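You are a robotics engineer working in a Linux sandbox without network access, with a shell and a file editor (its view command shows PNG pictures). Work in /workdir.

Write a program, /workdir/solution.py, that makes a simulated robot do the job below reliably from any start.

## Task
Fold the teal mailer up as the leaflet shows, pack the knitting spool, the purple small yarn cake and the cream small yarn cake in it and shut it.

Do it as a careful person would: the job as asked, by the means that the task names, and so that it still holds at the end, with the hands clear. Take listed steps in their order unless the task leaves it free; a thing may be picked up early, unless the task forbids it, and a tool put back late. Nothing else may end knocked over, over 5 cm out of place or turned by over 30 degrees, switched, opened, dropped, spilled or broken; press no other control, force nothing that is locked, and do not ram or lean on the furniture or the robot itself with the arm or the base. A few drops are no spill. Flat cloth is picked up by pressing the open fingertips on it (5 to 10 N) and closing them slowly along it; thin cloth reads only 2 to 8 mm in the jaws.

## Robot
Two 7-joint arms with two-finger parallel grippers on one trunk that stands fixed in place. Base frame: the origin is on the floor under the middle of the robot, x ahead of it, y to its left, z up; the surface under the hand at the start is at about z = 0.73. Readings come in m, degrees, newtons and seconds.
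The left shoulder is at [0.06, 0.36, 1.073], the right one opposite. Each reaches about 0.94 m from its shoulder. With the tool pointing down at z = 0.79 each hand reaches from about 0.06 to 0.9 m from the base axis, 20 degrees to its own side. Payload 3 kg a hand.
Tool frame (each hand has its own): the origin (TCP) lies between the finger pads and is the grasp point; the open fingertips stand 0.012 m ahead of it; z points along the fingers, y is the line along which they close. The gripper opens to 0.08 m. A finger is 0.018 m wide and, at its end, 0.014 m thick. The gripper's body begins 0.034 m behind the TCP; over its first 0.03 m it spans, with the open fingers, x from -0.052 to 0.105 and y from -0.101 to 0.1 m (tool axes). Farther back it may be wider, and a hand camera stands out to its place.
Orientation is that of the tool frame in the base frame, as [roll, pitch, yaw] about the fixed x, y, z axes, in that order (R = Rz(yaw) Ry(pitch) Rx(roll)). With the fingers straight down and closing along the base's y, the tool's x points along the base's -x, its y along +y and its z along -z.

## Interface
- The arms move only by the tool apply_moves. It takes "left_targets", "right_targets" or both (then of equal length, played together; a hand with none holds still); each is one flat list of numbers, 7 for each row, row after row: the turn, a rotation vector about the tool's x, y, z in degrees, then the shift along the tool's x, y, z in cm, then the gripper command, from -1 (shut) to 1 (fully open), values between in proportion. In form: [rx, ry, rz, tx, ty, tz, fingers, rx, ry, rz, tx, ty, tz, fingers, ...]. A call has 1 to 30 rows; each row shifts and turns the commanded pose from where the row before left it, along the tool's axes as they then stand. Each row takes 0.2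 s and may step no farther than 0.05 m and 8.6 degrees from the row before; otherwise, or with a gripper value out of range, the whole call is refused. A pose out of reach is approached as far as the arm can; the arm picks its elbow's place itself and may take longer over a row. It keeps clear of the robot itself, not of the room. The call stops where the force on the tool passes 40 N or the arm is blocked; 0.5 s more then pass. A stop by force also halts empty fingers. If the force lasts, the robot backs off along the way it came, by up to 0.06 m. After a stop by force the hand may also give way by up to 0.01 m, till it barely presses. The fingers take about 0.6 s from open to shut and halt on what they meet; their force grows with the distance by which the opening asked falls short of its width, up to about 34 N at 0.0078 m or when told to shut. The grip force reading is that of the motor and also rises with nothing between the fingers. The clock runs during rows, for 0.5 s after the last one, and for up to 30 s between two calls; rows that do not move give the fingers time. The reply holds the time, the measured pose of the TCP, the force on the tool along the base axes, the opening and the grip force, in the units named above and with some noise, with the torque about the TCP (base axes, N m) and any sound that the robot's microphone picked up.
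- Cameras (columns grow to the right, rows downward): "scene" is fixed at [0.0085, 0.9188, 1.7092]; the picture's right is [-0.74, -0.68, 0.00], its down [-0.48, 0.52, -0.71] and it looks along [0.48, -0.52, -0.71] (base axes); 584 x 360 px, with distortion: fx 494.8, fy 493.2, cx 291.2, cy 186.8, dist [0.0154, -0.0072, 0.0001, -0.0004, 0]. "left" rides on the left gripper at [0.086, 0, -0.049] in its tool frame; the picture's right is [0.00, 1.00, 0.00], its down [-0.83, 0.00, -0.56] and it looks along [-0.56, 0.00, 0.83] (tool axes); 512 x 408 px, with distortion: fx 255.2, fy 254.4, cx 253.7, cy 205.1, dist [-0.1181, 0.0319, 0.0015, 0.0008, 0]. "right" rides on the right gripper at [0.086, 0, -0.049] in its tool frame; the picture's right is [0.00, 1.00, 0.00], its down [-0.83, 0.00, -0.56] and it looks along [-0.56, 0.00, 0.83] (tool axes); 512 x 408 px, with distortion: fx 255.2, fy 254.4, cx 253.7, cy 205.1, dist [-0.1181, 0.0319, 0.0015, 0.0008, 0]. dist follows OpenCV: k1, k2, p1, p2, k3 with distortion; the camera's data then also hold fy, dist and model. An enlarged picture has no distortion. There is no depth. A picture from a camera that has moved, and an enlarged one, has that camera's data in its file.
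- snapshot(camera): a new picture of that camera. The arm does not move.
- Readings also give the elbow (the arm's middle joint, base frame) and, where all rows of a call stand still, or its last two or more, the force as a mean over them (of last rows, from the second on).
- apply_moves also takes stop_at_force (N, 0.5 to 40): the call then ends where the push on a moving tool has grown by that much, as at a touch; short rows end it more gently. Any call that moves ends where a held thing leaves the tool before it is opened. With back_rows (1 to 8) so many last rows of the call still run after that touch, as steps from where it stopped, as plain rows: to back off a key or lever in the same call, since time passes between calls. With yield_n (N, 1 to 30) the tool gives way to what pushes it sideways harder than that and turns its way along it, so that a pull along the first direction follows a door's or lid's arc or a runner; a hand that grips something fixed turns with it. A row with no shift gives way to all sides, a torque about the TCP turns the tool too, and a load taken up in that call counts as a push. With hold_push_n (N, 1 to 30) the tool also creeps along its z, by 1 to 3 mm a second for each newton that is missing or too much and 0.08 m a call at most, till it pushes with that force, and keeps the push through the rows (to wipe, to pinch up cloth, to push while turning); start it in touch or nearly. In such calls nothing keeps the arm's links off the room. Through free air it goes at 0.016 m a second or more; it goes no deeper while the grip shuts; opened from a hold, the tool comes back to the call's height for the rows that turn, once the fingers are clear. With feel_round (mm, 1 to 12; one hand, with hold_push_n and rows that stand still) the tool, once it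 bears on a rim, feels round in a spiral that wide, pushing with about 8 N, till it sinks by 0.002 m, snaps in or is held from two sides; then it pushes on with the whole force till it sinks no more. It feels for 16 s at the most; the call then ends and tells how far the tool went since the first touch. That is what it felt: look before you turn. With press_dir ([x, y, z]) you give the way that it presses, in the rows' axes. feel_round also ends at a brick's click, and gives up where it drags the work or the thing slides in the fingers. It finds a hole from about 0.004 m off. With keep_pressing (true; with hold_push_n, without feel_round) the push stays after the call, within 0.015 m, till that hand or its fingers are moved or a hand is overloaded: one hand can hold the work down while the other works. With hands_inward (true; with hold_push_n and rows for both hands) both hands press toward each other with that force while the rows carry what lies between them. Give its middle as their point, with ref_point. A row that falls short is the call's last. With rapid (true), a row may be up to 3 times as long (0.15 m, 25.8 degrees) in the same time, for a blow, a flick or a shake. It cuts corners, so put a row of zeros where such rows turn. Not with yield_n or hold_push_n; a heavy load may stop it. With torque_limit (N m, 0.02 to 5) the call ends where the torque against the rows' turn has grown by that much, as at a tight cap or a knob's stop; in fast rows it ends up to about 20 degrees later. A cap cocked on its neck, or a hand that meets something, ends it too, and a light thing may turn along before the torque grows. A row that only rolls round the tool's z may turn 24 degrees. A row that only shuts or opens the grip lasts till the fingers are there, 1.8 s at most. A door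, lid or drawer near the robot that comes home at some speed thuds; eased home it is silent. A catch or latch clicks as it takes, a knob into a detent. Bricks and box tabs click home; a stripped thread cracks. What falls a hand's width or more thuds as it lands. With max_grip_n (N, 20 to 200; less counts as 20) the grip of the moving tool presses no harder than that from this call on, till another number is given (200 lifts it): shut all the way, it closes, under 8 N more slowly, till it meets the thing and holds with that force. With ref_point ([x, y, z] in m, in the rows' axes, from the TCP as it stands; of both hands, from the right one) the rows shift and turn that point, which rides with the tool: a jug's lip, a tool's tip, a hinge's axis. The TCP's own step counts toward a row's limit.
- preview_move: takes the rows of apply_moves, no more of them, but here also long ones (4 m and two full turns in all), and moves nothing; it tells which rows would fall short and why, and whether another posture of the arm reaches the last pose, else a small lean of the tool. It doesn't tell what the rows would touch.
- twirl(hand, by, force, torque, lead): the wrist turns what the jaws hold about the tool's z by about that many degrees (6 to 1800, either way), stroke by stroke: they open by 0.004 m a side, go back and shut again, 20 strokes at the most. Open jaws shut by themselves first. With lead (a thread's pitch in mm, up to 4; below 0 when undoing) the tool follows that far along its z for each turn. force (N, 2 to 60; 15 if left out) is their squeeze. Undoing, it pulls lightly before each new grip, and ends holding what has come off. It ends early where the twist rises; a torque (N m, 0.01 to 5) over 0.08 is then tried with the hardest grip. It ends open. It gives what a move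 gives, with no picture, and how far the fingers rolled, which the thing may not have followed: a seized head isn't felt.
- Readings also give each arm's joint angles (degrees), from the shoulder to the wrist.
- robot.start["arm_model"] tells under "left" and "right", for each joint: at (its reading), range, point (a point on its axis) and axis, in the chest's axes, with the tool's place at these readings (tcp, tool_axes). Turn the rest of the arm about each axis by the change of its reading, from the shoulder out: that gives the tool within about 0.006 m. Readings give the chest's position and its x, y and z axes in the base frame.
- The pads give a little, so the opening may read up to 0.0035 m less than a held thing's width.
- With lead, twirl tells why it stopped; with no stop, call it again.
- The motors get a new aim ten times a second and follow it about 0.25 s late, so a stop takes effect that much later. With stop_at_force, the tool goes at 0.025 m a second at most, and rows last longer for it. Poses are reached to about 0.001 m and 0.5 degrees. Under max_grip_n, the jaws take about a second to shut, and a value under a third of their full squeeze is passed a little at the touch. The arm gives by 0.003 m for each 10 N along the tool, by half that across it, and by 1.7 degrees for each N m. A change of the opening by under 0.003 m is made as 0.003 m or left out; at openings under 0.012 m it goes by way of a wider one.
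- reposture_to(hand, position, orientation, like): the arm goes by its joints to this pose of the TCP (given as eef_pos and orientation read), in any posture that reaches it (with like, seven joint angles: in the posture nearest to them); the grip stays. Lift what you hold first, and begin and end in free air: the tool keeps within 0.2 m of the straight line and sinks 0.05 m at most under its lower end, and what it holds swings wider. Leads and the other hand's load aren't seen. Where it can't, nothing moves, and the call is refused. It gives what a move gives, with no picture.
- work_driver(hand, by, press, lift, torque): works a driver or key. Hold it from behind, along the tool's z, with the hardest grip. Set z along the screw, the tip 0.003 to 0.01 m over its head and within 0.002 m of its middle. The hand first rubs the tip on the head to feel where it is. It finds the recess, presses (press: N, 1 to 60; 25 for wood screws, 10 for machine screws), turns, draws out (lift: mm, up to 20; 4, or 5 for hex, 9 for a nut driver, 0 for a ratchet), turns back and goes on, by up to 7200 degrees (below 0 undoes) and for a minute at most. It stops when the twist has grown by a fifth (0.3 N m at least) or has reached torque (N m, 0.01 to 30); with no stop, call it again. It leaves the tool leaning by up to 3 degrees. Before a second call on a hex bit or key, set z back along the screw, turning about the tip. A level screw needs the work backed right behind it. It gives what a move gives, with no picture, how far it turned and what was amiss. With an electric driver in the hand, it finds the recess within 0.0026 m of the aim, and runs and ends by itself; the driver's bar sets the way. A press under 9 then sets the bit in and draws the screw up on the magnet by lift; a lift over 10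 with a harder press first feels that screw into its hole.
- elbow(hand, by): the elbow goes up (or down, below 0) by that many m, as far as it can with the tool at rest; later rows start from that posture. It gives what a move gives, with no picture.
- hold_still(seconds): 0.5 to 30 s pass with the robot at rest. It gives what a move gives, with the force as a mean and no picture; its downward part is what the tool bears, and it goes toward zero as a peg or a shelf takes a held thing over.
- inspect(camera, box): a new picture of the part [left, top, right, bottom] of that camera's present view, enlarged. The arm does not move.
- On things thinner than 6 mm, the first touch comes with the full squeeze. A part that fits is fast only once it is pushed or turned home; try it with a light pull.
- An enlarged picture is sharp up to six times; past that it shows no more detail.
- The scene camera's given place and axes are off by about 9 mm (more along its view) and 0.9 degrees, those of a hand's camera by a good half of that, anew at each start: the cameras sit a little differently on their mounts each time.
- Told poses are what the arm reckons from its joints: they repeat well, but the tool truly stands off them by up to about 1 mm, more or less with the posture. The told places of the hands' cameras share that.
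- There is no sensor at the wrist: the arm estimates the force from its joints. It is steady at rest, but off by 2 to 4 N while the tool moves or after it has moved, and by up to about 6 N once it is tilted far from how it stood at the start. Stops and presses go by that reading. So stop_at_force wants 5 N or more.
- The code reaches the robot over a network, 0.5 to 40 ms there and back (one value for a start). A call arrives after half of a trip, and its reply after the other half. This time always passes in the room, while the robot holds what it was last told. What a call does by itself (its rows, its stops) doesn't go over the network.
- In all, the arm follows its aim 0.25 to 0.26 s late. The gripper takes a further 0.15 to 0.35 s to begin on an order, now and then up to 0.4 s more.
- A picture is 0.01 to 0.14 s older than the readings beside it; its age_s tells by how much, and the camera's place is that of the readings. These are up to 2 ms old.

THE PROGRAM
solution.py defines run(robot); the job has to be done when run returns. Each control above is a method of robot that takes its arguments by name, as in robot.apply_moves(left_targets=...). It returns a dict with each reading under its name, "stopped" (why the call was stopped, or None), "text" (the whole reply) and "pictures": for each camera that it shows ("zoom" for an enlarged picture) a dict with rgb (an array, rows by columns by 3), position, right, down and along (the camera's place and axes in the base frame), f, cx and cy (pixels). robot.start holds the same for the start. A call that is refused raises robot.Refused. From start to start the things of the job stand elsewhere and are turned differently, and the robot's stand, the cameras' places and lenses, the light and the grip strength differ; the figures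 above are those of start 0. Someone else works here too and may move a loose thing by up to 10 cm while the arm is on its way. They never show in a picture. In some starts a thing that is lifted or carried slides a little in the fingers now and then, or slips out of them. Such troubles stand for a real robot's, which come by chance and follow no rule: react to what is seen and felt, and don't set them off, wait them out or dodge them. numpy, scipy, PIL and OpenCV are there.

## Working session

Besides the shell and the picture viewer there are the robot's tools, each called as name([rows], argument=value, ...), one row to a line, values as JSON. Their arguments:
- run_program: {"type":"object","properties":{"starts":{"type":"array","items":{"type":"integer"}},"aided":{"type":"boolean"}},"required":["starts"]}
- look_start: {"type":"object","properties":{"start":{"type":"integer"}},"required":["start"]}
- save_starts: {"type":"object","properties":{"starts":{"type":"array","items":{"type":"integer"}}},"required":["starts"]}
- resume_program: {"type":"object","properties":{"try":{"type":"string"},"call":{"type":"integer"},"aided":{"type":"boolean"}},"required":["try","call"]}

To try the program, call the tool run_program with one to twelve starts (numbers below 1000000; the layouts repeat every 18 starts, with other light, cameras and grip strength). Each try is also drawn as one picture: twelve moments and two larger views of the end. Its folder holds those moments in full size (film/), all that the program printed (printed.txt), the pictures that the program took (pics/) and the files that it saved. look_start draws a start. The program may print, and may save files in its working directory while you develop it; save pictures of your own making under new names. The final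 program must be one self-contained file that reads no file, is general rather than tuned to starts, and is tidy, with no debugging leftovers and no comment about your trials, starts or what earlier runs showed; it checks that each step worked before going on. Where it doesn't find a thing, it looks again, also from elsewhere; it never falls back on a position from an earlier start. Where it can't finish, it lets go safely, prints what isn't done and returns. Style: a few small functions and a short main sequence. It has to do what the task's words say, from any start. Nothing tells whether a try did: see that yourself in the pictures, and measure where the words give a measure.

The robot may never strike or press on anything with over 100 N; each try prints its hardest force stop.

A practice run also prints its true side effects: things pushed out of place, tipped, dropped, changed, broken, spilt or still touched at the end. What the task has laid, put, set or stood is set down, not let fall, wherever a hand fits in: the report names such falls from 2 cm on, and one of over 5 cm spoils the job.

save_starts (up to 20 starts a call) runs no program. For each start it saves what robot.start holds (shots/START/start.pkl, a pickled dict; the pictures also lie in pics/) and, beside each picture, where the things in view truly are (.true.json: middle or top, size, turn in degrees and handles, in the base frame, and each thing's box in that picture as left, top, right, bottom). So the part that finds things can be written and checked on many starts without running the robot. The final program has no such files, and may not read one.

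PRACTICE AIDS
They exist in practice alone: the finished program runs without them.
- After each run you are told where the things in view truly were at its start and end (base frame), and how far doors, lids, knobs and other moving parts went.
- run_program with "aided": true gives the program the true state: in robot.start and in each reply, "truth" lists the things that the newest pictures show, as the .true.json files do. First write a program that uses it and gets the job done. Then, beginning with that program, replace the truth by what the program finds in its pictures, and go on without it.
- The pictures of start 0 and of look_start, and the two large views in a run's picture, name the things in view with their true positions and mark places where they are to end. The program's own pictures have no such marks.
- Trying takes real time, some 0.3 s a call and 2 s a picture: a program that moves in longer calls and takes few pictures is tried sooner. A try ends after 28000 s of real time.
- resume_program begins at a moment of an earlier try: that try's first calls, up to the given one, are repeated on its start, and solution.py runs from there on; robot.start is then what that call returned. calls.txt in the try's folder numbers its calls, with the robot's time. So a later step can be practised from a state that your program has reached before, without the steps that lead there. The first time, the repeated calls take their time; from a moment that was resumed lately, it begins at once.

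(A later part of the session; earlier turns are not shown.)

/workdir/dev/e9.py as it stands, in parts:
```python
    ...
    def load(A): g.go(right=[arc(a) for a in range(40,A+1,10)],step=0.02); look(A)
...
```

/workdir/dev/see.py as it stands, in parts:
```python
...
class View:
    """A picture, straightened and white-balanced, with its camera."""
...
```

```bash
cd /workdir; for r in 030_start0 035_start0 038_start0 040_start0 043_start0; do echo "=== $r"; cut -c1-200 runs/$r/printed.txt; done; python - <<'E'
import pickle,numpy as np
for n in (1,2,5,8,9,14):
    D=pickle.load(open(f'runs/046_start{n}/views.pkl','rb'))
    S={}
    for d in D:
        for e in d['truth']:
            if e['name'] in('knitting spool','teal mailer','small yarn cake'): S.setdefault(e['name'],set()).add(tuple(e['centre']))
    print(n,S)
E
```

```text
=== 030_start0
>> start t 226.4 ([0.464, 0.259, 0.732], -90.0, 0) bw=79.0 fw=89.9 lbe=80.8 lfe=83.9 rbe=80.3 rfe=84.5 F [-3.4  0.4 -0.6] [0.1 1.4 5.3] w 79.9 2.9
>> tipped t 229.9 ([0.464, 0.259, 0.738], -90.0, 4) lid=-16.5 rlw=1.1 row=3.7 F [-2.5  1.1  0.2] [ 1.   0.9 -1.8] w 39.8 2.9
>> touch t 231.7 ([0.464, 0.256, 0.737], -90.0, 3)  F [-5.1  0.9  1.1] [ 5.4  0.2 -1.8] w 39.1 2.9
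>> down t 233.0 ([0.464, 0.256, 0.731], -90.0, 0) liw=3.7 low=5.1 lwt=4.1 row=1.0 F [-8.1  0.6 -0.1] [ 9.  -1.   9.9] w 38.9 2.9
>> up t 237.2 ([0.465, 0.258, 0.731], -90.0, 0) bw=77.6 lbe=89.3 lfe=89.5 liw=5.1 low=89.1 lwt=16.9 F [-2.5  0.6 -1.2] [4.8 0.5 9.3] w 39.6 2.9
>> 45 t 238.8 ([0.465, 0.258, 0.732], -90.0, 0) lbe=91.7 liw=12.6 low=90.5 lwt=31.8 F [-3.9 -1.   2.7] [3.7 1.1 8.7] w 39.5 2.9
>> 70 t 240.4 ([0.465, 0.258, 0.731], -90.0, 0) lbe=90.3 low=88.2 lwt=57.7 F [-0.9  0.2  2.4] [2.9 2.1 7.1] w 39.9 2.9
>> 90 t 242.0 ([0.465, 0.258, 0.731], -90.0, 0) lbe=87.8 liw=14.1 low=83.7 lwt=76.6 F [-1.3  0.3  3.2] [2.7 1.1 7.6] w 39.9 2.9
>> 110 t 244.1 ([0.464, 0.258, 0.731], -90.0, 0) liw=40.4 low=84.9 lwt=69.0 F [-1.1 -1.7  6. ] [2.8 1.8 6.8] w 35.6 2.9
>> 130 t 245.7 ([0.464, 0.258, 0.731], -90.0, 0) bw=78.8 lbe=88.9 liw=65.0 low=87.3 lwt=66.0 F [-1.  -2.3  5.2] [1.5 1.7 6.6] w 31.4 2.9
>> 155 t 247.2 ([0.464, 0.258, 0.731], -90.0, 0) liw=94.2 low=88.5 lwt=60.9 F [ 1.1 -0.   6.8] [1.1 1.4 7.2] w 23.8 2.9
>> 178 t 248.8 ([0.464, 0.258, 0.731], -90.0, 0) bw=80.0 lbe=90.1 liw=113.7 low=89.9 F [ 1.7 -1.7 14.9] [0.9 1.7 6.9] w 11.5 2.9
>> squeezed t 250.6 ([0.464, 0.258, 0.731], -90.0, 0) bw=81.4 liw=118.0 F [ 2.8  0.2 12.1] [1.7 1.2 7.9] w 9.0 2.9
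>> opened t 253.2 ([0.464, 0.259, 0.732], -90.0, 0) liw=107.6 lwt=59.2 F [ 0.5 -0.3  1.1] [2.1 0.7 8.4] w 24.1 2.9
=== 035_start0
>> start t 276.8 ([0.464, 0.259, 0.731], -89.4, 0) bw=87.8 fw=90.0 lfe=89.5 liw=89.7 low=89.5 lwt=89.6 lid=-16.5 rbe=80.3 rfe=84.5 F [-0.6 -0.5 -1.3] [0.6 0.8 5.5] w 20.4 2.9
>> swap t 288.4 ([0.463, 0.259, 0.731], -89.4, 0) rlw=1.1 F [-2.  -0.7  0. ] [-0.9  2.1  0.2] w 79.9 39.9
>> held t 294.2 ([0.463, 0.259, 0.732], -90.0, 0)  F [-0.2 -1.2 14.4] [0.6 0.5 0.5] w 2.9 39.9
>> tipped t 296.3 ([0.463, 0.259, 0.739], -90.0, 4)  F [-0.7 -1.  -0.8] [-0.9 -0.5  0.1] w 2.9 39.9
>> touch t 298.1 ([0.463, 0.264, 0.736], -90.0, 2) riw=5.1 row=1.4 rwt=5.2 F [-6.5 -1.9  0.5] [5.1 2.2 0.7] w 2.9 39.1
>> down t 299.4 ([0.463, 0.263, 0.731], -90.0, 0) riw=9.4 rwt=9.4 F [-10.8  -4.3  13.7] [8.2 0.2 5.9] w 2.9 39.1
>> up t 303.6 ([0.464, 0.262, 0.732], -90.0, 0) lbe=89.5 rbe=89.3 rfe=89.4 riw=5.0 row=88.3 rwt=16.8 F [-5.4 -1.7 13. ] [ 0.   0.7 -0.3] w 2.9 39.8
>> rolled t 313.3 ([0.464, 0.261, 0.732], -90.0, 0) riw=61.2 rwt=98.4 F [-5.1 -1.4 14.2] [-2.4  1.   1.9] w 2.9 23.5
>> straddled t 315.5 ([0.463, 0.26, 0.731], -90.0, 0) riw=68.5 rwt=93.2 F [-3.3  1.1 12.2] [-8.1 -3.6 21.6] w 2.9 20.3
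>> pressed t 315.5 ([0.463, 0.26, 0.731], -90.0, 0)  F [-3.3  1.1 12.2] [-8.1 -3.6 21.6] w 2.9 20.3
>> shut t 317.8 ([0.463, 0.26, 0.731], -90.0, 0) riw=73.6 rwt=89.7 F [-3.2  1.3 11.8] [-6.1 -4.2 22.5] w 2.9 19.2
>> eased t 321.8 ([0.464, 0.261, 0.732], -90.0, 0) riw=108.9 row=89.8 rwt=69.5 F [-0.1  0.8  0.3] [-1.6 -0.3  0.7] w 2.9 13.6
>> shut t 327.6 ([0.464, 0.262, 0.732], -90.0, 0) riw=107.3 rwt=72.9 F [-1.3  3.2 -0.5] [ 0.8 -2.1 21.3] w 2.9 9.2
>> eased t 330.7 ([0.464, 0.261, 0.732], -90.0, 0) riw=103.7 rwt=75.3 F [-1.8  0.1 -1.4] [0.5 0.5 0.2] w 2.9 14.1
   ~~ 331.7 heard: click, click
>> off t 335.9 ([0.464, 0.261, 0.732], -90.0, 0) bw=89.2 riw=89.6 rwt=89.7 F [-2.5  0.3 -0.5] [-0.5  0.7  0.8] w 2.9 24.2
>> end t 341.5 ([0.464, 0.261, 0.731], -90.0, 0) tf=-1.3 F [-1.4 -0.9 -0.1] [-0.2  0.8  1. ] w 79.9 79.9
=== 038_start0
>> start t 373.5 ([0.465, 0.138, 0.731], -89.4, 0) fw=90.0 low=89.5 lwt=89.5 lid=-16.4 rbe=89.5 riw=89.6 rlw=1.1 row=89.5 rwt=89.7 tf=-1.3 F [-1.2 -1.8 -0.1] [-2.2  1.  -0.3] w 79.9 60.3
grip 42.1 3.1
lifted 42.0 3.1
>> down t 389.3 ([0.465, 0.138, 0.731], -90.0, 0) bw=89.3 F [-1.2 -1.3 -0.3] [-0.1  0.5  1.4] w 79.9 42.0
      ('spool', array([56., -3., 20.]), 269, 0) (' cake', array([-30.,  26.,  22.]), 90, 0)
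>> purple t 399.5 ([0.464, 0.138, 0.731], -89.4, 0)  F [-1.8  2.4 -0.4] [-1.2 -0.7 -0.4] w 79.9 60.2
      ('spool', array([61., -2., 20.]), 268, 0) (' cake', array([-47.,  26.,  22.]), 91, 0)
grip 41.9 3.9
lifted 41.9 3.3
>> down t 414.0 ([0.465, 0.138, 0.731], -89.0, 0)  F [-1.2 -0.1 -0.7] [ 0.1 -0.7  0.7] w 79.9 42.0
      ('spool', array([61., -2., 20.]), 268, 0) (' cake', array([-47.,  26.,  22.]), 91, 0) (' cake', array([ -5., -16.,  22.]), 86, 0)
>> cream t 418.9 ([0.465, 0.138, 0.731], -89.4, 0)  F [-1.1 -0.3 -1.1] [-0.5  1.7  1. ] w 79.9 59.8
      ('spool', array([61., -3., 20.]), 268, 0) (' cake', array([-47.,  25.,  22.]), 91, 0) (' cake', array([ -5., -17.,  22.]), 86, 0)
>> around t 424.0 ([0.465, 0.138, 0.731], -89.0, 0)  F [-4.8 -1.5  1.1] [ 1.8  1.9 -2.3] w 40.0 39.6
Traceback (most recent call last):
  File "solution.py", line 527, in run
    crease(rig,[LidFlap(B,1,A),LidFlap(B,-1,A)],0,33,20,3)
    ~~~~~~^^^^^^^^^^^^^^^^^^^^^^^^^^^^^^^^^^^^^^^^^^^^^^^^
  File "solution.py", line 499, in crease
    go(lambda f: [f.pinch(a, 20, 0, push) for a in range(0, 57, 7)])
    ~~^^^^^^^^^^^^^^^^^^^^^^^^^^^^^^^^^^^^^^^^^^^^^^^^^^^^^^^^^^^^^^
  File "solution.py", line 494, in go
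    def go(way, **options): rig.move(loose=4, **{f.hand: way(f) for f in flaps}, **options)
                            ~~~~~~~~^^^^^^^^^^^^^^^^^^^^^^^^^^^^^^^^^^^^^^^^^^^^^^^^^^^^^^^
  File "solution.py", line 102, in move
    raise Trouble(why)
<run_path>.Trouble: right hand out of reach, approached as far as the arm can: row 15 (row 15: joint 5 at its end (1 is at the shoulder); short by 0.002 m and 3.0 degrees)
=== 040_start0
>> start t 418.9 ([0.465, 0.138, 0.731], -89.4, 0) liw=89.7 low=89.5 lwt=89.5 lid=-16.4 rbe=89.5 riw=89.6 rlw=1.1 row=89.5 rwt=89.7 tf=-1.3 F [-1.1 -0.3 -1.1] [-0.5  1.7  1. ] w 79.9 59.8
>> s t 418.9 ([0.465, 0.138, 0.731], -89.4, 0) rfe=89.5 F [-1.1 -0.3 -1.1] [-0.5  1.7  1. ] w 79.9 59.8
>> around t 423.8 ([0.465, 0.138, 0.731], -89.0, 0) bw=89.4 fw=90.0 F [-1.1 -1.9 -1.7] [ 1.2  1.4 -2.9] w 40.0 39.8
>> bent t 430.2 ([0.466, 0.138, 0.732], -89.0, 0) lbe=89.5 llw=41.6 rlw=41.5 F [-1.3  2.  -1.2] [ 1.6  1.7 -0.5] w 2.8 2.9
>> let go t 434.0 ([0.466, 0.138, 0.731], -90.0, 0) lfe=89.5 llw=17.6 lid=-17.3 rlw=17.7 F [ 0.5  0.6 -0.6] [ 1.1 -0.  -2.9] w 39.8 39.9
>> pushed t 439.9 ([0.472, 0.137, 0.731], -89.0, 0) llw=113.0 rlw=115.1 F [-4.6 -1.7  0.8] [ 3.9  1.5 -2. ] w 40.0 40.0
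>> squeezed t 445.8 None llw=150.0 rlw=156.0 F [-3.7 -0.6  0.6] [ 3.3  1.9 -2.9] w 17.6 18.1
>> done t 448.8 ([0.463, 0.131, 0.731], -88.9, 0) llw=86.6 rlw=90.0 F [-1.2 -1.5 -1. ] [ 1.5  2.  -2. ] w 54.7 55.2
>> around t 455.1 ([0.463, 0.131, 0.731], -89.0, 0)  F [-2.3 -0.9 -0.4] [-0.1  0.6  0.8] w 39.8 79.9
>> bent t 459.0 ([0.467, 0.13, 0.731], -89.0, 0) tf=39.9 F [-1.3  1.6  6. ] [-0.7  0.3  0.9] w 2.8 79.9
>> let go t 461.8 ([0.467, 0.13, 0.731], -89.0, 0) bw=90.5 tf=16.5 F [-1.4 -1.2 -0.4] [-0.6  1.3  0.4] w 39.8 79.9
>> pushed t 467.4 ([0.467, 0.13, 0.731], -89.0, 0) tf=118.9 F [ 0.8 -0.8  1.9] [-0.9  0.3  0.4] w 44.9 79.9
>> squeezed t 475.3 ([0.465, 0.13, 0.732], -89.0, 0) lid=-18.7 tf=172.0 F [-1.6 -0.7 23.7] [ 0.   1.2 -0.8] w 6.3 79.9
>> done t 478.3 ([0.465, 0.13, 0.731], -88.9, 0) lid=-16.6 tf=102.5 F [-0.2 -0.3 -3.3] [-0.2  1.4 -0.1] w 59.4 79.9
=== 043_start0
>> swung t 478.8 ([0.47, 0.13, 0.733], -88.0, 1) bw=91.4 fw=90.0 lfe=89.5 liw=89.7 llw=87.8 low=89.5 lwt=89.5 lid=54.1 rfe=89.5 riw=89.6 rlw=90.0 rwt=89.7 tf=172.0 F [-2.   1.2  2.3] [-0.7 -0.1 -0.2] 
[45.6, 12.5, -8.2, 149.8, -130.5, 40.0, 75.1]
>> astride t 482.2 ([0.463, 0.129, 0.731], -89.0, 0) lid=51.8 row=89.5 tf=108.8 F [-0.3  0.7  4.6] [-0.8  0.  -0.2] w 52.6 79.9
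>> 23 t 483.8 ([0.462, 0.129, 0.731], -89.0, 0) lid=61.4 tf=120.2 F [-0.9 -1.6 10.1] [-0.6  0.  -0.3] w 49.6 79.9
>> 15 t 485.2 ([0.462, 0.129, 0.731], -89.0, 0) lid=71.2 tf=108.5 F [-2.2 -0.4  7.1] [-0.8  0.  -0.1] w 54.5 79.9
>> 0 t 487.9 ([0.46, 0.129, 0.731], -89.0, 0) llw=88.8 lid=89.2 tf=97.0 F [-2.3 -2.4  4.9] [-1.1  0.3 -0.5] w 62.7 79.9
>> pressed t 492.8 ([0.46, 0.129, 0.731], -89.0, 0) lid=91.4 F [-4.5 -4.4 10.5] [-1.1  0.3 -0.5] w 62.4 79.9
>> eased t 494.8 ([0.46, 0.129, 0.731], -89.0, 0) tf=96.0 F [-1.5  0.5 -1.2] [-0.7  0.3 -0.5] w 70.3 79.9
>> off t 497.6 ([0.46, 0.129, 0.731], -88.9, 0)  F [-0.8 -2.6 -0.6] [-0.7  0.5 -0.7] w 79.9 79.9
1 {'teal mailer': {(0.572, 0.075, 0.731)}, 'knitting spool': {(0.545, -0.19, 0.751)}, 'small yarn cake': {(0.711, -0.205, 0.753), (0.624, -0.215, 0.753)}}
2 {'teal mailer': {(0.661, 0.242, 0.731)}, 'knitting spool': {(0.803, -0.108, 0.751)}, 'small yarn cake': {(0.721, -0.106, 0.753), (0.639, -0.14, 0.753)}}
5 {'teal mailer': {(0.573, 0.131, 0.731)}, 'knitting spool': {(0.518, -0.199, 0.751)}, 'small yarn cake': {(0.681, -0.238, 0.753), (0.593, -0.235, 0.753)}}
8 {'teal mailer': {(0.608, 0.213, 0.731)}, 'knitting spool': {(0.652, -0.098, 0.751)}, 'small yarn cake': {(0.764, -0.223, 0.753), (0.693, -0.17, 0.753)}}
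9 {'teal mailer': {(0.588, 0.118, 0.731)}, 'knitting spool': {(0.619, -0.325, 0.751)}, 'small yarn cake': {(0.656, -0.162, 0.753), (0.654, -0.25, 0.753)}}
14 {'teal mailer': {(0.519, 0.135, 0.731)}, 'knitting spool': {(0.613, -0.196, 0.751)}, 'small yarn cake': {(0.695, -0.186, 0.753), (0.771, -0.142, 0.753)}}
```

View /workdir/v/a.png

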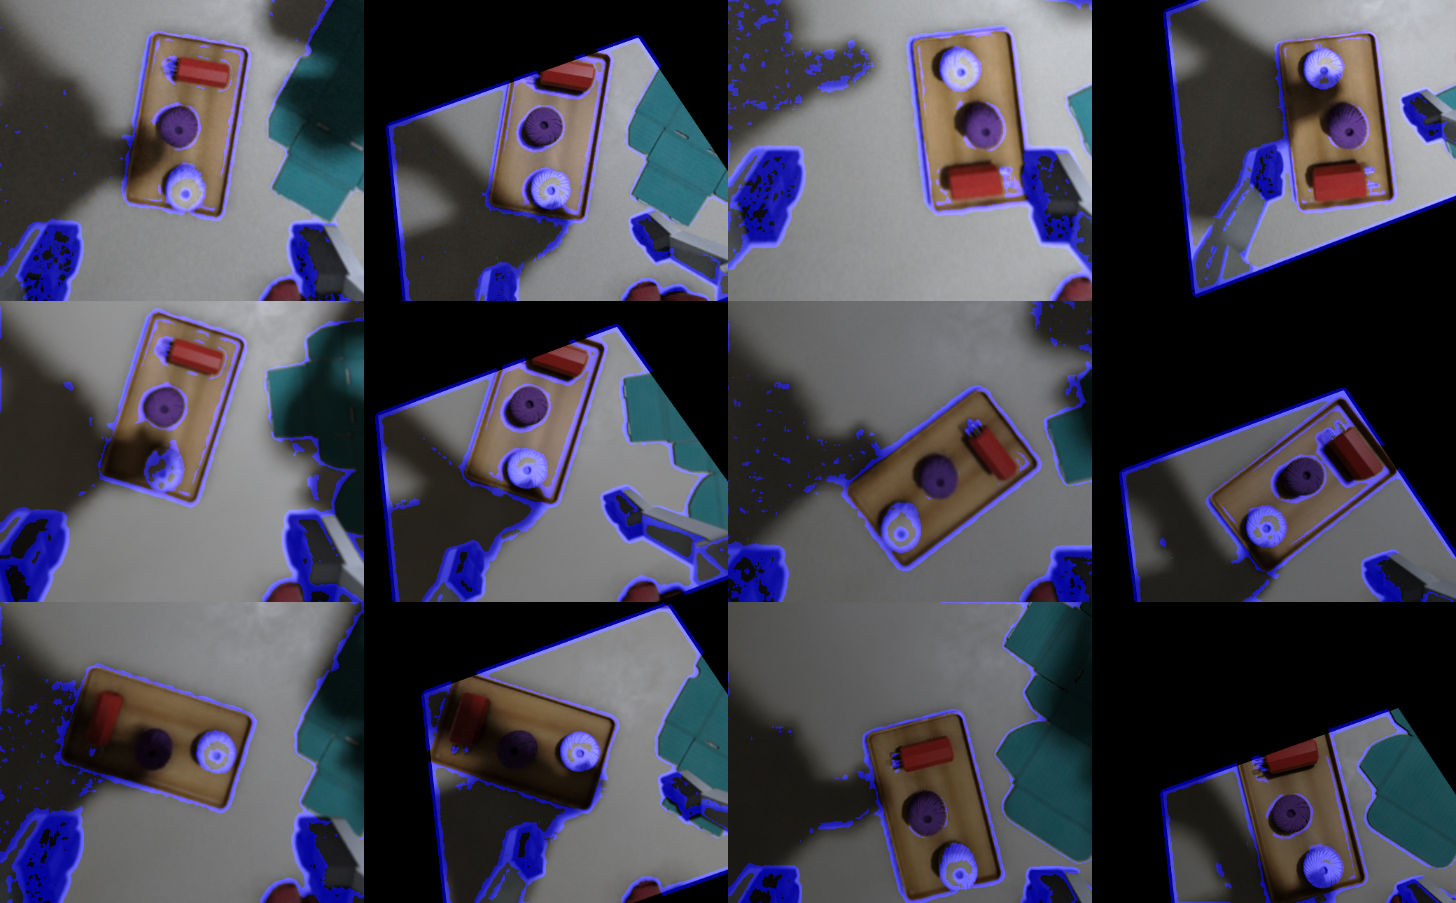

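```bash
cd /workdir; cat > dev/v4.py <<'E'
import pickle,time,sys
for f in('core','see'): exec(open(f'dev/{f}.py').read())
ims=[]
for n in (1,5,9):
    D=pickle.load(open(f'runs/046_start{n}/views.pkl','rb'))
    for d in (D[0],D[-2],D[-1]):
        v=View(d['pic']); ims.append(np.uint8(np.clip(255*(v.rgb/255).clip(0)**0.7,0,255)))
cv2.imwrite('v/a.png',np.vstack([np.hstack(ims[i:i+3]) for i in(0,3,6)])[...,::-1])
E
python dev/v4.py
```

```text
(no output)
```

View /workdir/v/a.png

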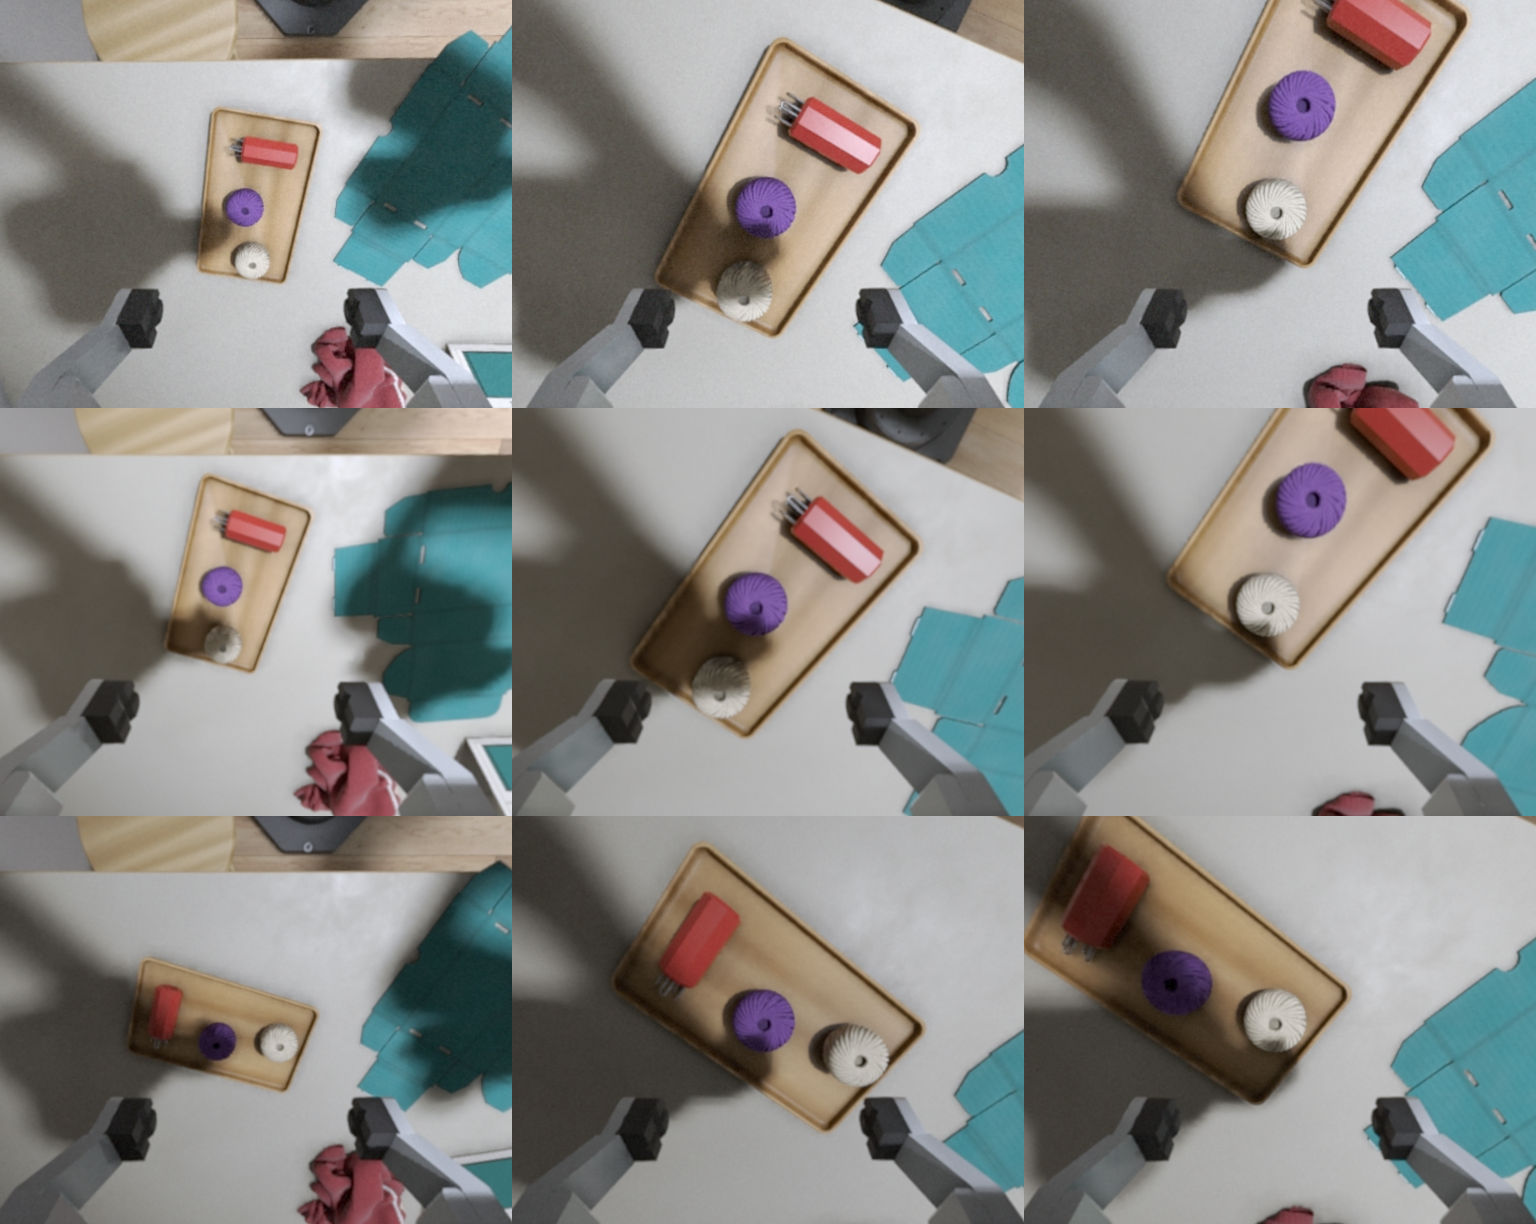

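```bash
cd /workdir; for r in 013_start13 014_start13 015_start13 016_start13 017_start13 018_start13 019_start13; do echo "=== $r"; awk '/^def run\(/,0' runs/$r/solution.py | cut -c1-170 | head -14; head -12 runs/$r/printed.txt | cut -c1-130; done; head -8 runs/026_start2/printed.txt | cut -c1-130
```

```text
=== 013_start13
def run(robot):
    g=Rig(robot); B=Box(g)
    RL=rx(-40)@frame([0,0,-1],[0,-1,0]); o=(-8,0,12.4)
    R0=frame([0,0,-1],[0,1,0]); off=(9,0,11.1); U=22
    g.go(left=B.pose([-22,-5,60],RL,1,o),right=B.pose([U,-135,120],R0,1,off))
    g.go(left=B.pose([-22,-5,6],RL,1,o),right=B.pose([U,-125,8],R0,1,off)); brief(g,B,'left')
    g.go(left=B.pose([-22,-6,-4],RL,1,o),step=0.003); brief(g,B,'left')
    g.go(right=B.pose([U,-117,0.8],R0,1,off),step=0.003); brief(g,B,'right')
    F0=B.M.T@g.F('right')
    for v in np.arange(-112,-100,1.0):
        g.go(right=B.pose([U,v,0.8],R0,None,off),step=0.002); brief(g,B,'right',v)
        if (B.M.T@g.F('right')-F0)[1]<-8: break
    brief(g,B,'left')
    r=-v-56.5
 left t 5.7 tip [-22.1 -11.5  11. ] err [ 0.  -0.3 -0.1] F [-0.9 -1.2 -0.7] w 0.08  []
 left t 7.0 tip [-21.3 -11.5   8.2] err [0.7 0.7 7.1] F [-6.4  2.  18.8] w 0.08  []
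 right t 8.4 tip [  22.  -126.9    0.7] err [ 0.  -0.9  1.2] F [-2.1  0.4  2.1] w 0.08  []
-112.0 right t 9.5 tip [  22.1 -121.6    0.1] err [ 0.1 -0.6  0.6] F [-0.2  0.1  0.3] w 0.08  []
-111.0 right t 10.2 tip [  22.6 -120.6    0.4] err [ 0.5 -0.6  0.9] F [-1.8 -0.1  1.2] w 0.08  []
-110.0 right t 11.0 tip [  21.8 -120.2    0.5] err [-0.2 -1.2  1. ] F [-1.8 -0.9  0.8] w 0.08  []
-109.0 right t 11.7 tip [  22.1 -120.1    0.3] err [ 0.1 -2.1  0.8] F [-2.5 -3.6  2. ] w 0.08  []
-108.0 right t 12.4 tip [  22.4 -120.1    0.3] err [ 0.4 -3.   0.8] F [-1.8 -3.4  0.3] w 0.08  []
-107.0 right t 13.2 tip [  22.8 -119.5    0.3] err [ 0.8 -3.4  0.8] F [-0.8 -6.2  1.8] w 0.08  []
-106.0 right t 13.9 tip [  22.9 -119.4    0.2] err [ 0.9 -4.3  0.7] F [-1.9 -7.3  2.4] w 0.08  []
-105.0 right t 14.6 tip [  23.  -119.3    0.2] err [ 1.  -5.2  0.7] F [-1.5 -8.7  2.5] w 0.08  []
 left t 14.6 tip [-20.6 -10.9   8.3] err [1.4 1.3 7.2] F [-3.1  2.6 17.6] w 0.08  []
=== 014_start13
def run(robot):
    g=Rig(robot); B=Box(g)
    RL=rx(-40)@frame([0,0,-1],[0,-1,0]); o=(-8,0,12.4)
    R0=frame([0,0,-1],[-1,0,0]); off=(0,53.7,12.4); U=-24
    g.go(left=B.pose([30,5,60],RL,1,o),right=B.pose([U,-135,120],R0,1,off))
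    g.go(left=B.pose([30,5,6],RL,1,o),right=B.pose([U,-120,8],R0,1,off)); brief(g,B,'left')
    g.go(left=B.pose([30,4,-4],RL,1,o),step=0.003); brief(g,B,'left')
    g.go(right=B.pose([U,-115,-0.3],R0,1,off),step=0.003); brief(g,B,'right')
    g.go(right=B.pose([U,-107.5,-0.3],R0,1,off),step=0.002); brief(g,B,'right')
    def look(tag):
        g.snap('left');T=g.things()
        if 'teal mailer front wall' not in T: g.snap('scene');T=g.things()
        print('   >>',tag,T['teal mailer']['centre'],T['teal mailer']['yaw'],T['teal mailer']['tilt'],{k[12:]:e['now'] for k,e in T.items() if 'now' in e and 'front' in k
        return T['teal mailer front wall']['now']
 left t 4.2 tip [29.9 -1.1 11.7] err [-0.1  0.1  0.6] F [-0.1  0.8  0.7] w 0.08  []
 left t 5.5 tip [29.7 -2.2  8.2] err [-0.3 -0.   7.1] F [-6.2  0.9 16.7] w 0.08  []
 right t 6.8 tip [ -24.9 -169.8    0.2] err [-0.9 -1.1  0.5] F [-1.7  0.6  1.4] w 0.08  []
 right t 8.2 tip [ -24.7 -164.4    0.2] err [-0.7 -3.2  0.5] F [-1.8 -1.8  0.8] w 0.0794  []
 right t 12.3 tip [ -24.2 -111.7   46.9] err [-0.2 -1.2  0.4] F [-0.6  0.3  0.2] w 0.08  []
   >> 90 [0.648, 0.133, 0.731] 0.0 0 {'front wall': 0.0, 'left front ear': 0.0, 'right front ear': 0.0} [-0.6  0.3  0.2] [-2.5  1.
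=== 015_start13
def run(robot):
    g=Rig(robot); B=Box(g)
    RL=rx(-40)@frame([0,0,-1],[0,-1,0]); o=(-8,0,12.4)
    R0=frame([0,0,-1],[-1,0,0]); off=(0,53.7,12.4); U=-24
    g.go(left=B.pose([30,5,60],RL,1,o),right=B.pose([U,-135,120],R0,1,off))
    g.go(left=B.pose([30,5,6],RL,1,o),right=B.pose([U,-120,8],R0,1,off)); brief(g,B,'left')
    g.go(left=B.pose([28,2,-7],RL,1,o),step=0.003); brief(g,B,'left')
    g.go(right=B.pose([U,-115,-0.3],R0,1,off),step=0.003); brief(g,B,'right')
    g.go(right=B.pose([U,-104,-0.3],R0,1,off),step=0.002); brief(g,B,'right'); brief(g,B,'left')
    def look(tag):
        g.snap('left');T=g.things()
        if 'teal mailer front wall' not in T: g.snap('scene');T=g.things()
        print('   >>',tag,T['teal mailer']['centre'],T['teal mailer']['yaw'],T['teal mailer']['tilt'],{k[12:]:e['now'] for k,e in T.items() if 'now' in e and 'front' in k
        return T['teal mailer front wall']['now']
 left t 4.2 tip [29.9 -1.1 11.7] err [-0.1  0.1  0.6] F [-0.1  0.8  0.7] w 0.08  []
 left t 5.8 tip [29.5 -2.3  8.1] err [ 1.5  1.9 10. ] F [-6.8  5.2 23. ] w 0.08  []
 right t 7.0 tip [ -24.2 -169.9    0.5] err [-0.2 -1.2  0.8] F [-1.5  0.8  0.7] w 0.08  []
 right t 8.8 tip [ -24.  -163.5    0.2] err [ 0.  -5.8  0.5] F [-2.9 -7.3  1.2] w 0.0787  []
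 left t 8.8 tip [30.1 -2.   8.3] err [ 2.1  2.2 10.2] F [-4.1  5.2 21.6] w 0.08  []
 right t 9.7 tip [ -24.2 -163.     7.3] err [-0.2 -5.8 -1.6] F [-1.4 -4.7 -0.7] w 0.079  []
   >> 10 [0.648, 0.133, 0.731] 0.0 0 {'front wall': 7.1, 'right front ear': 0.0, 'left front ear': 0.0} [-1.4 -4.7 -0.7] [-3.5  5.
 right t 10.6 tip [ -24.1 -161.1   15.5] err [-0.1 -6.  -2.4] F [-0.3 -6.4 -3.7] w 0.0787  []
   >> 20 [0.648, 0.133, 0.731] 0.0 0 {'front wall': 15.7, 'right front ear': 0.0, 'left front ear': 0.0} [-0.3 -6.4 -3.7] [-3.6  5
 right t 11.5 tip [ -24.3 -157.6   24.4] err [-0.3 -6.5 -1.6] F [-2.5 -9.9  0.4] w 0.0787  []
   >> 30 [0.648, 0.133, 0.731] 0.0 0 {'front wall': 25.7, 'right front ear': 0.0, 'left front ear': 0.0} [-2.5 -9.9  0.4] [-3.1  4
 right t 12.6 tip [ -23.9 -149.8   36.4] err [ 0.1 -5.5 -0.2] F [-0.6 -7.   0.1] w 0.0787  []
=== 016_start13
def run(robot):
    g=Rig(robot); B=Box(g); B.c=np.array([0.647,0.132,0.73])
    RL=rx(-40)@frame([0,0,-1],[0,-1,0]); o=(-8,0,12.4)
    R0=frame([0,0,-1],[-1,0,0]); off=(0,53.7,12.4); U=-24
    g.p['left'],g.R['left'],_=B.pose([28,2,-7],RL,1,o)
    def look(tag):
        g.snap('left');T=g.things()
        if 'teal mailer front wall' not in T: g.snap('right');T=g.things()
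        print('   >>',tag,T['teal mailer']['centre'],T['teal mailer']['yaw'],T['teal mailer']['tilt'],{k[12:]:e['now'] for k,e in T.items() if 'now' in e and 'front w' in
        return T['teal mailer front wall']['now']
    def at(v,z=45): return B.pose([U,v,z],R0,None,off)
    g.go(left=[B.pose([30,5,10],RL,1,o),B.pose([30,42,10],RL,1,o),B.pose([29,40,-4],RL,1,o)],right=[at(-15,70),at(-120,70),at(-110,30)],step=0.01)
    def arc(a):
        c,s=np.cos(np.radians(a)),np.sin(np.radians(a))
   >> 90 [0.647, 0.133, 0.732] 0.0 0 {'front wall': 90.4} [-0.9 -3.8  1.4] [-5.   1.9 16.1]
   >> released [0.647, 0.133, 0.731] 0.0 0 {'front wall': 45.1} [-2.   0.8  0.8] [-4.2  2.1 14.7]
   >> 110 [0.647, 0.133, 0.732] 0.0 0 {'front wall': 108.8} [-0.8 -4.3  2.9] [-4.   1.9 14.8]
   >> released [0.648, 0.133, 0.731] 0.0 0 {'front wall': 54.4} [-0.7  0.8 -0.2] [-3.8  1.9 14.7]
   >> 130 [0.648, 0.133, 0.732] 0.0 0 {'front wall': 128.6} [-3.  -3.8  0.5] [-3.7  2.  14.7]
   >> released [0.648, 0.133, 0.731] 0.0 0 {'front wall': 65.2} [-1.5  1.   2. ] [-3.7  2.  14.9]
   >> 150 [0.648, 0.134, 0.731] 0.0 0 {'front wall': 142.4} [-4.2 -7.1  8.5] [-3.3  4.2 14.6]
   >> released [0.648, 0.134, 0.731] 0.0 0 {'front wall': 75.0} [-1.3  0.2  2.2] [-3.1  4.  14.8]
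   >> 165 [0.649, 0.136, 0.731] 0.0 0 {'front wall': 148.9} [-6.5 -8.8 15.4] [-1.2  4.2 12.9]
   >> released [0.649, 0.136, 0.731] 0.0 0 {'front wall': 82.1} [-1.   0.2  2. ] [-2.4  4.3 14.2]
   >> 180 [0.649, 0.136, 0.731] 0.0 0 {'front wall': 161.2} [-8.8 -9.5 21.6] [-0.4  4.2 12.6]
   >> released [0.649, 0.136, 0.731] 0.0 0 {'front wall': 89.2} [-2.1  0.7  1.9] [-2.   4.1 14.2]
=== 017_start13
def run(robot):
    g=Rig(robot); B=Box(g); B.c=np.array([0.647,0.132,0.73])
    RL=rx(-40)@frame([0,0,-1],[0,-1,0]); o=(-8,0,12.4)
    R0=frame([0,0,-1],[-1,0,0]); off=(0,53.7,12.4); U=-24
    g.p['left'],g.R['left'],_=B.pose([28,2,-7],RL,1,o)
    def look(tag):
        g.snap('left');T=g.things()
        if 'teal mailer front wall' not in T: g.snap('right');T=g.things()
        print('>>',tag,g.r['clock'],T['teal mailer']['tilt'],T['teal mailer front wall']['now'],np.round(B.M.T@g.F('right'),1))
        return T['teal mailer front wall']['now']
    def at(v,z=45): return B.pose([U,v,z],R0,None,off)
    g.go(right=[at(-15,70),at(-120,70),at(-110,30)],step=0.01)
    def arc(a):
        c,s=np.cos(np.radians(a)),np.sin(np.radians(a))
>> 90 59.8 0 41.6 [-2.4  1.1  2. ]
>>    released 61.7 0 41.6 [-2.   3.3  2. ]
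>> 90 63.4 0 41.6 [-1.5 -0.1 -0.4]
>>    released 65.3 0 41.6 [-1.8  1.3  2.3]
>> 90 67.0 0 41.6 [-1.4 -0.9  2.5]
>> held 30 67.0 0 41.6 [-1.4 -0.9  2.5]
>>    released 99.5 0 41.6 [-1.7  1.   1.2]
>> 90 101.2 0 41.6 [-2.   1.2 -1.4]
>> held 30 101.2 0 41.6 [-2.   1.2 -1.4]
>>    released 133.6 0 41.6 [-2.4  0.4  1.3]
>> 120 135.5 0 41.6 [-1.5 -1.1  3.1]
>>    released 138.1 0 41.6 [-2.2 -0.4  1.3]
=== 018_start13
def run(robot):
    g=Rig(robot); B=Box(g); B.c=np.array([0.647,0.132,0.73])
    RL=rx(-40)@frame([0,0,-1],[0,-1,0]); o=(-8,0,12.4)
    R0=frame([0,0,-1],[-1,0,0]); off=(0,53.7,12.4); U=-24
    g.p['left'],g.R['left'],_=B.pose([28,2,-7],RL,1,o)
    def look(tag):
        g.snap('left');T=g.things()
        if 'teal mailer front wall' not in T: g.snap('right');T=g.things()
        print('>>',tag,g.r['clock'],T['teal mailer']['tilt'],T['teal mailer front wall']['now'],np.round(B.M.T@g.F('right'),1))
        return T['teal mailer front wall']['now']
    def at(v,z=45): return B.pose([U,v,z],R0,None,off)
    g.go(right=[at(-15,70),at(-120,70),at(-110,30)],step=0.01)
    print(g.r['text']); brief(g,B,'right')
clock: 59.0
left_eef_pos: [0.6775, 0.1377, 0.7478]
left_orientation: [-179.9, -40.2, -90.1]
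left_ft_force: [-2.4, 4.2, 21.4]
left_ft_torque: [0.13, 0.22, -0.04]
left_gripper_width: 0.08
left_grasp_force: 0.1
left_joint angles: [5.1, 48.6, 9.7, 100.0, 58.0, 38.7, 52.2]
left_elbow: [0.3481, 0.3201, 1.2211]
right_eef_pos: [0.6223, 0.0507, 0.8172]
right_orientation: [-179.9, -0.1, -179.9]
right_ft_force: [-2.3, 1.2, 2.0]
=== 019_start13
def run(robot):
    g=Rig(robot); B=Box(g); B.c=np.array([0.647,0.132,0.73])
    RL=rx(-40)@frame([0,0,-1],[0,-1,0]); o=(-8,0,12.4)
    R0=frame([0,0,-1],[-1,0,0]); off=(0,53.7,12.4); U=-24
    g.p['left'],g.R['left'],_=B.pose([28,2,-7],RL,1,o)
    def look(tag):
        g.snap('left');T=g.things()
        if 'teal mailer front wall' not in T: g.snap('right');T=g.things()
        print('>>',tag,g.r['clock'],T['teal mailer']['tilt'],T['teal mailer front wall']['now'],np.round(B.M.T@g.F('right'),1))
        return T['teal mailer front wall']['now']
    def at(v,z=45): return B.pose([U,v,z],R0,None,off)
    g.go(left=[B.pose([30,5,10],RL,1,o),B.pose([30,42,10],RL,1,o),B.pose([29,40,-6],RL,1,o)],right=[at(-15,70),at(-120,70),at(-110,30)],step=0.01)
    def arc(a):
        c,s=np.cos(np.radians(a)),np.sin(np.radians(a))
>> 90 64.3 0 90.8 [ 0.2 -3.2 -1.5]
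>>    released 66.2 0 44.7 [-3.5  1.1  1.6]
>> 90 67.9 0 91.1 [-1.4 -3.9 -0.1]
>>    released 69.8 0 46.7 [-0.9 -0.2  0.3]
>> 90 71.6 0 91.0 [-1.1 -2.3 -1.1]
>> held 30 71.6 0 90.9 [-1.1 -2.3 -1.1]
>>    released 104.2 0 52.7 [-1.5  1.   0. ]
>> 90 105.9 0 90.5 [ 0.2 -2.   0.2]
>> held 30 105.9 0 90.5 [ 0.2 -2.   0.2]
>>    released 138.3 0 52.7 [-3.4 -0.3  0.4]
>> 120 140.6 0 119.4 [-1.7 -2.9 -0.2]
>>    released 143.2 0 59.8 [-2.2  0.3  1.2]
>> start t 0.0 ([0.661, 0.242, 0.731], -67.6, 0)  F [0. 0. 0.] [0. 0. 0.] w 80.0 80.0
press left [-1.4 -0.8  9.2] 0.2 [-120.    0.   -1.] [0.5 0.7 4.1]
>> dragged t 11.2 ([0.611, 0.196, 0.732], -48.7, 0) lfe=-1.5 F [ 0.1 -0.5 -2.1] [ 0.4 -0.5 -0.4] w 80.0 80.0
press left [-4.2 -0.4 10. ] 0.5 [-120.    0.   -1.] [-0.3 -0.   4. ]
>> dragged t 18.1 ([0.598, 0.182, 0.732], -48.7, 0) lfe=-1.5 F [ 1.7 -1.8 -2. ] [ 0.6 -1.  -0.4] w 80.0 80.0
press left [-3.8 -0.4 22. ] 2.3 [-30.   35.   -4.5] [0.3 0.4 7.2]
>> held t 25.3 ([0.599, 0.182, 0.731], -49.0, 0) lfe=-1.5 F [-2.2 -3.1 22. ] [ 0.9 -0.1 -1.1] w 80.0 80.0
>> prised t 36.0 ([0.603, 0.185, 0.731], -49.0, 0) fw=64.5 lfe=-1.5 F [ 1.5  6.3 19.1] [ 3.  -8.3  7.2] w 80.0 78.4
```

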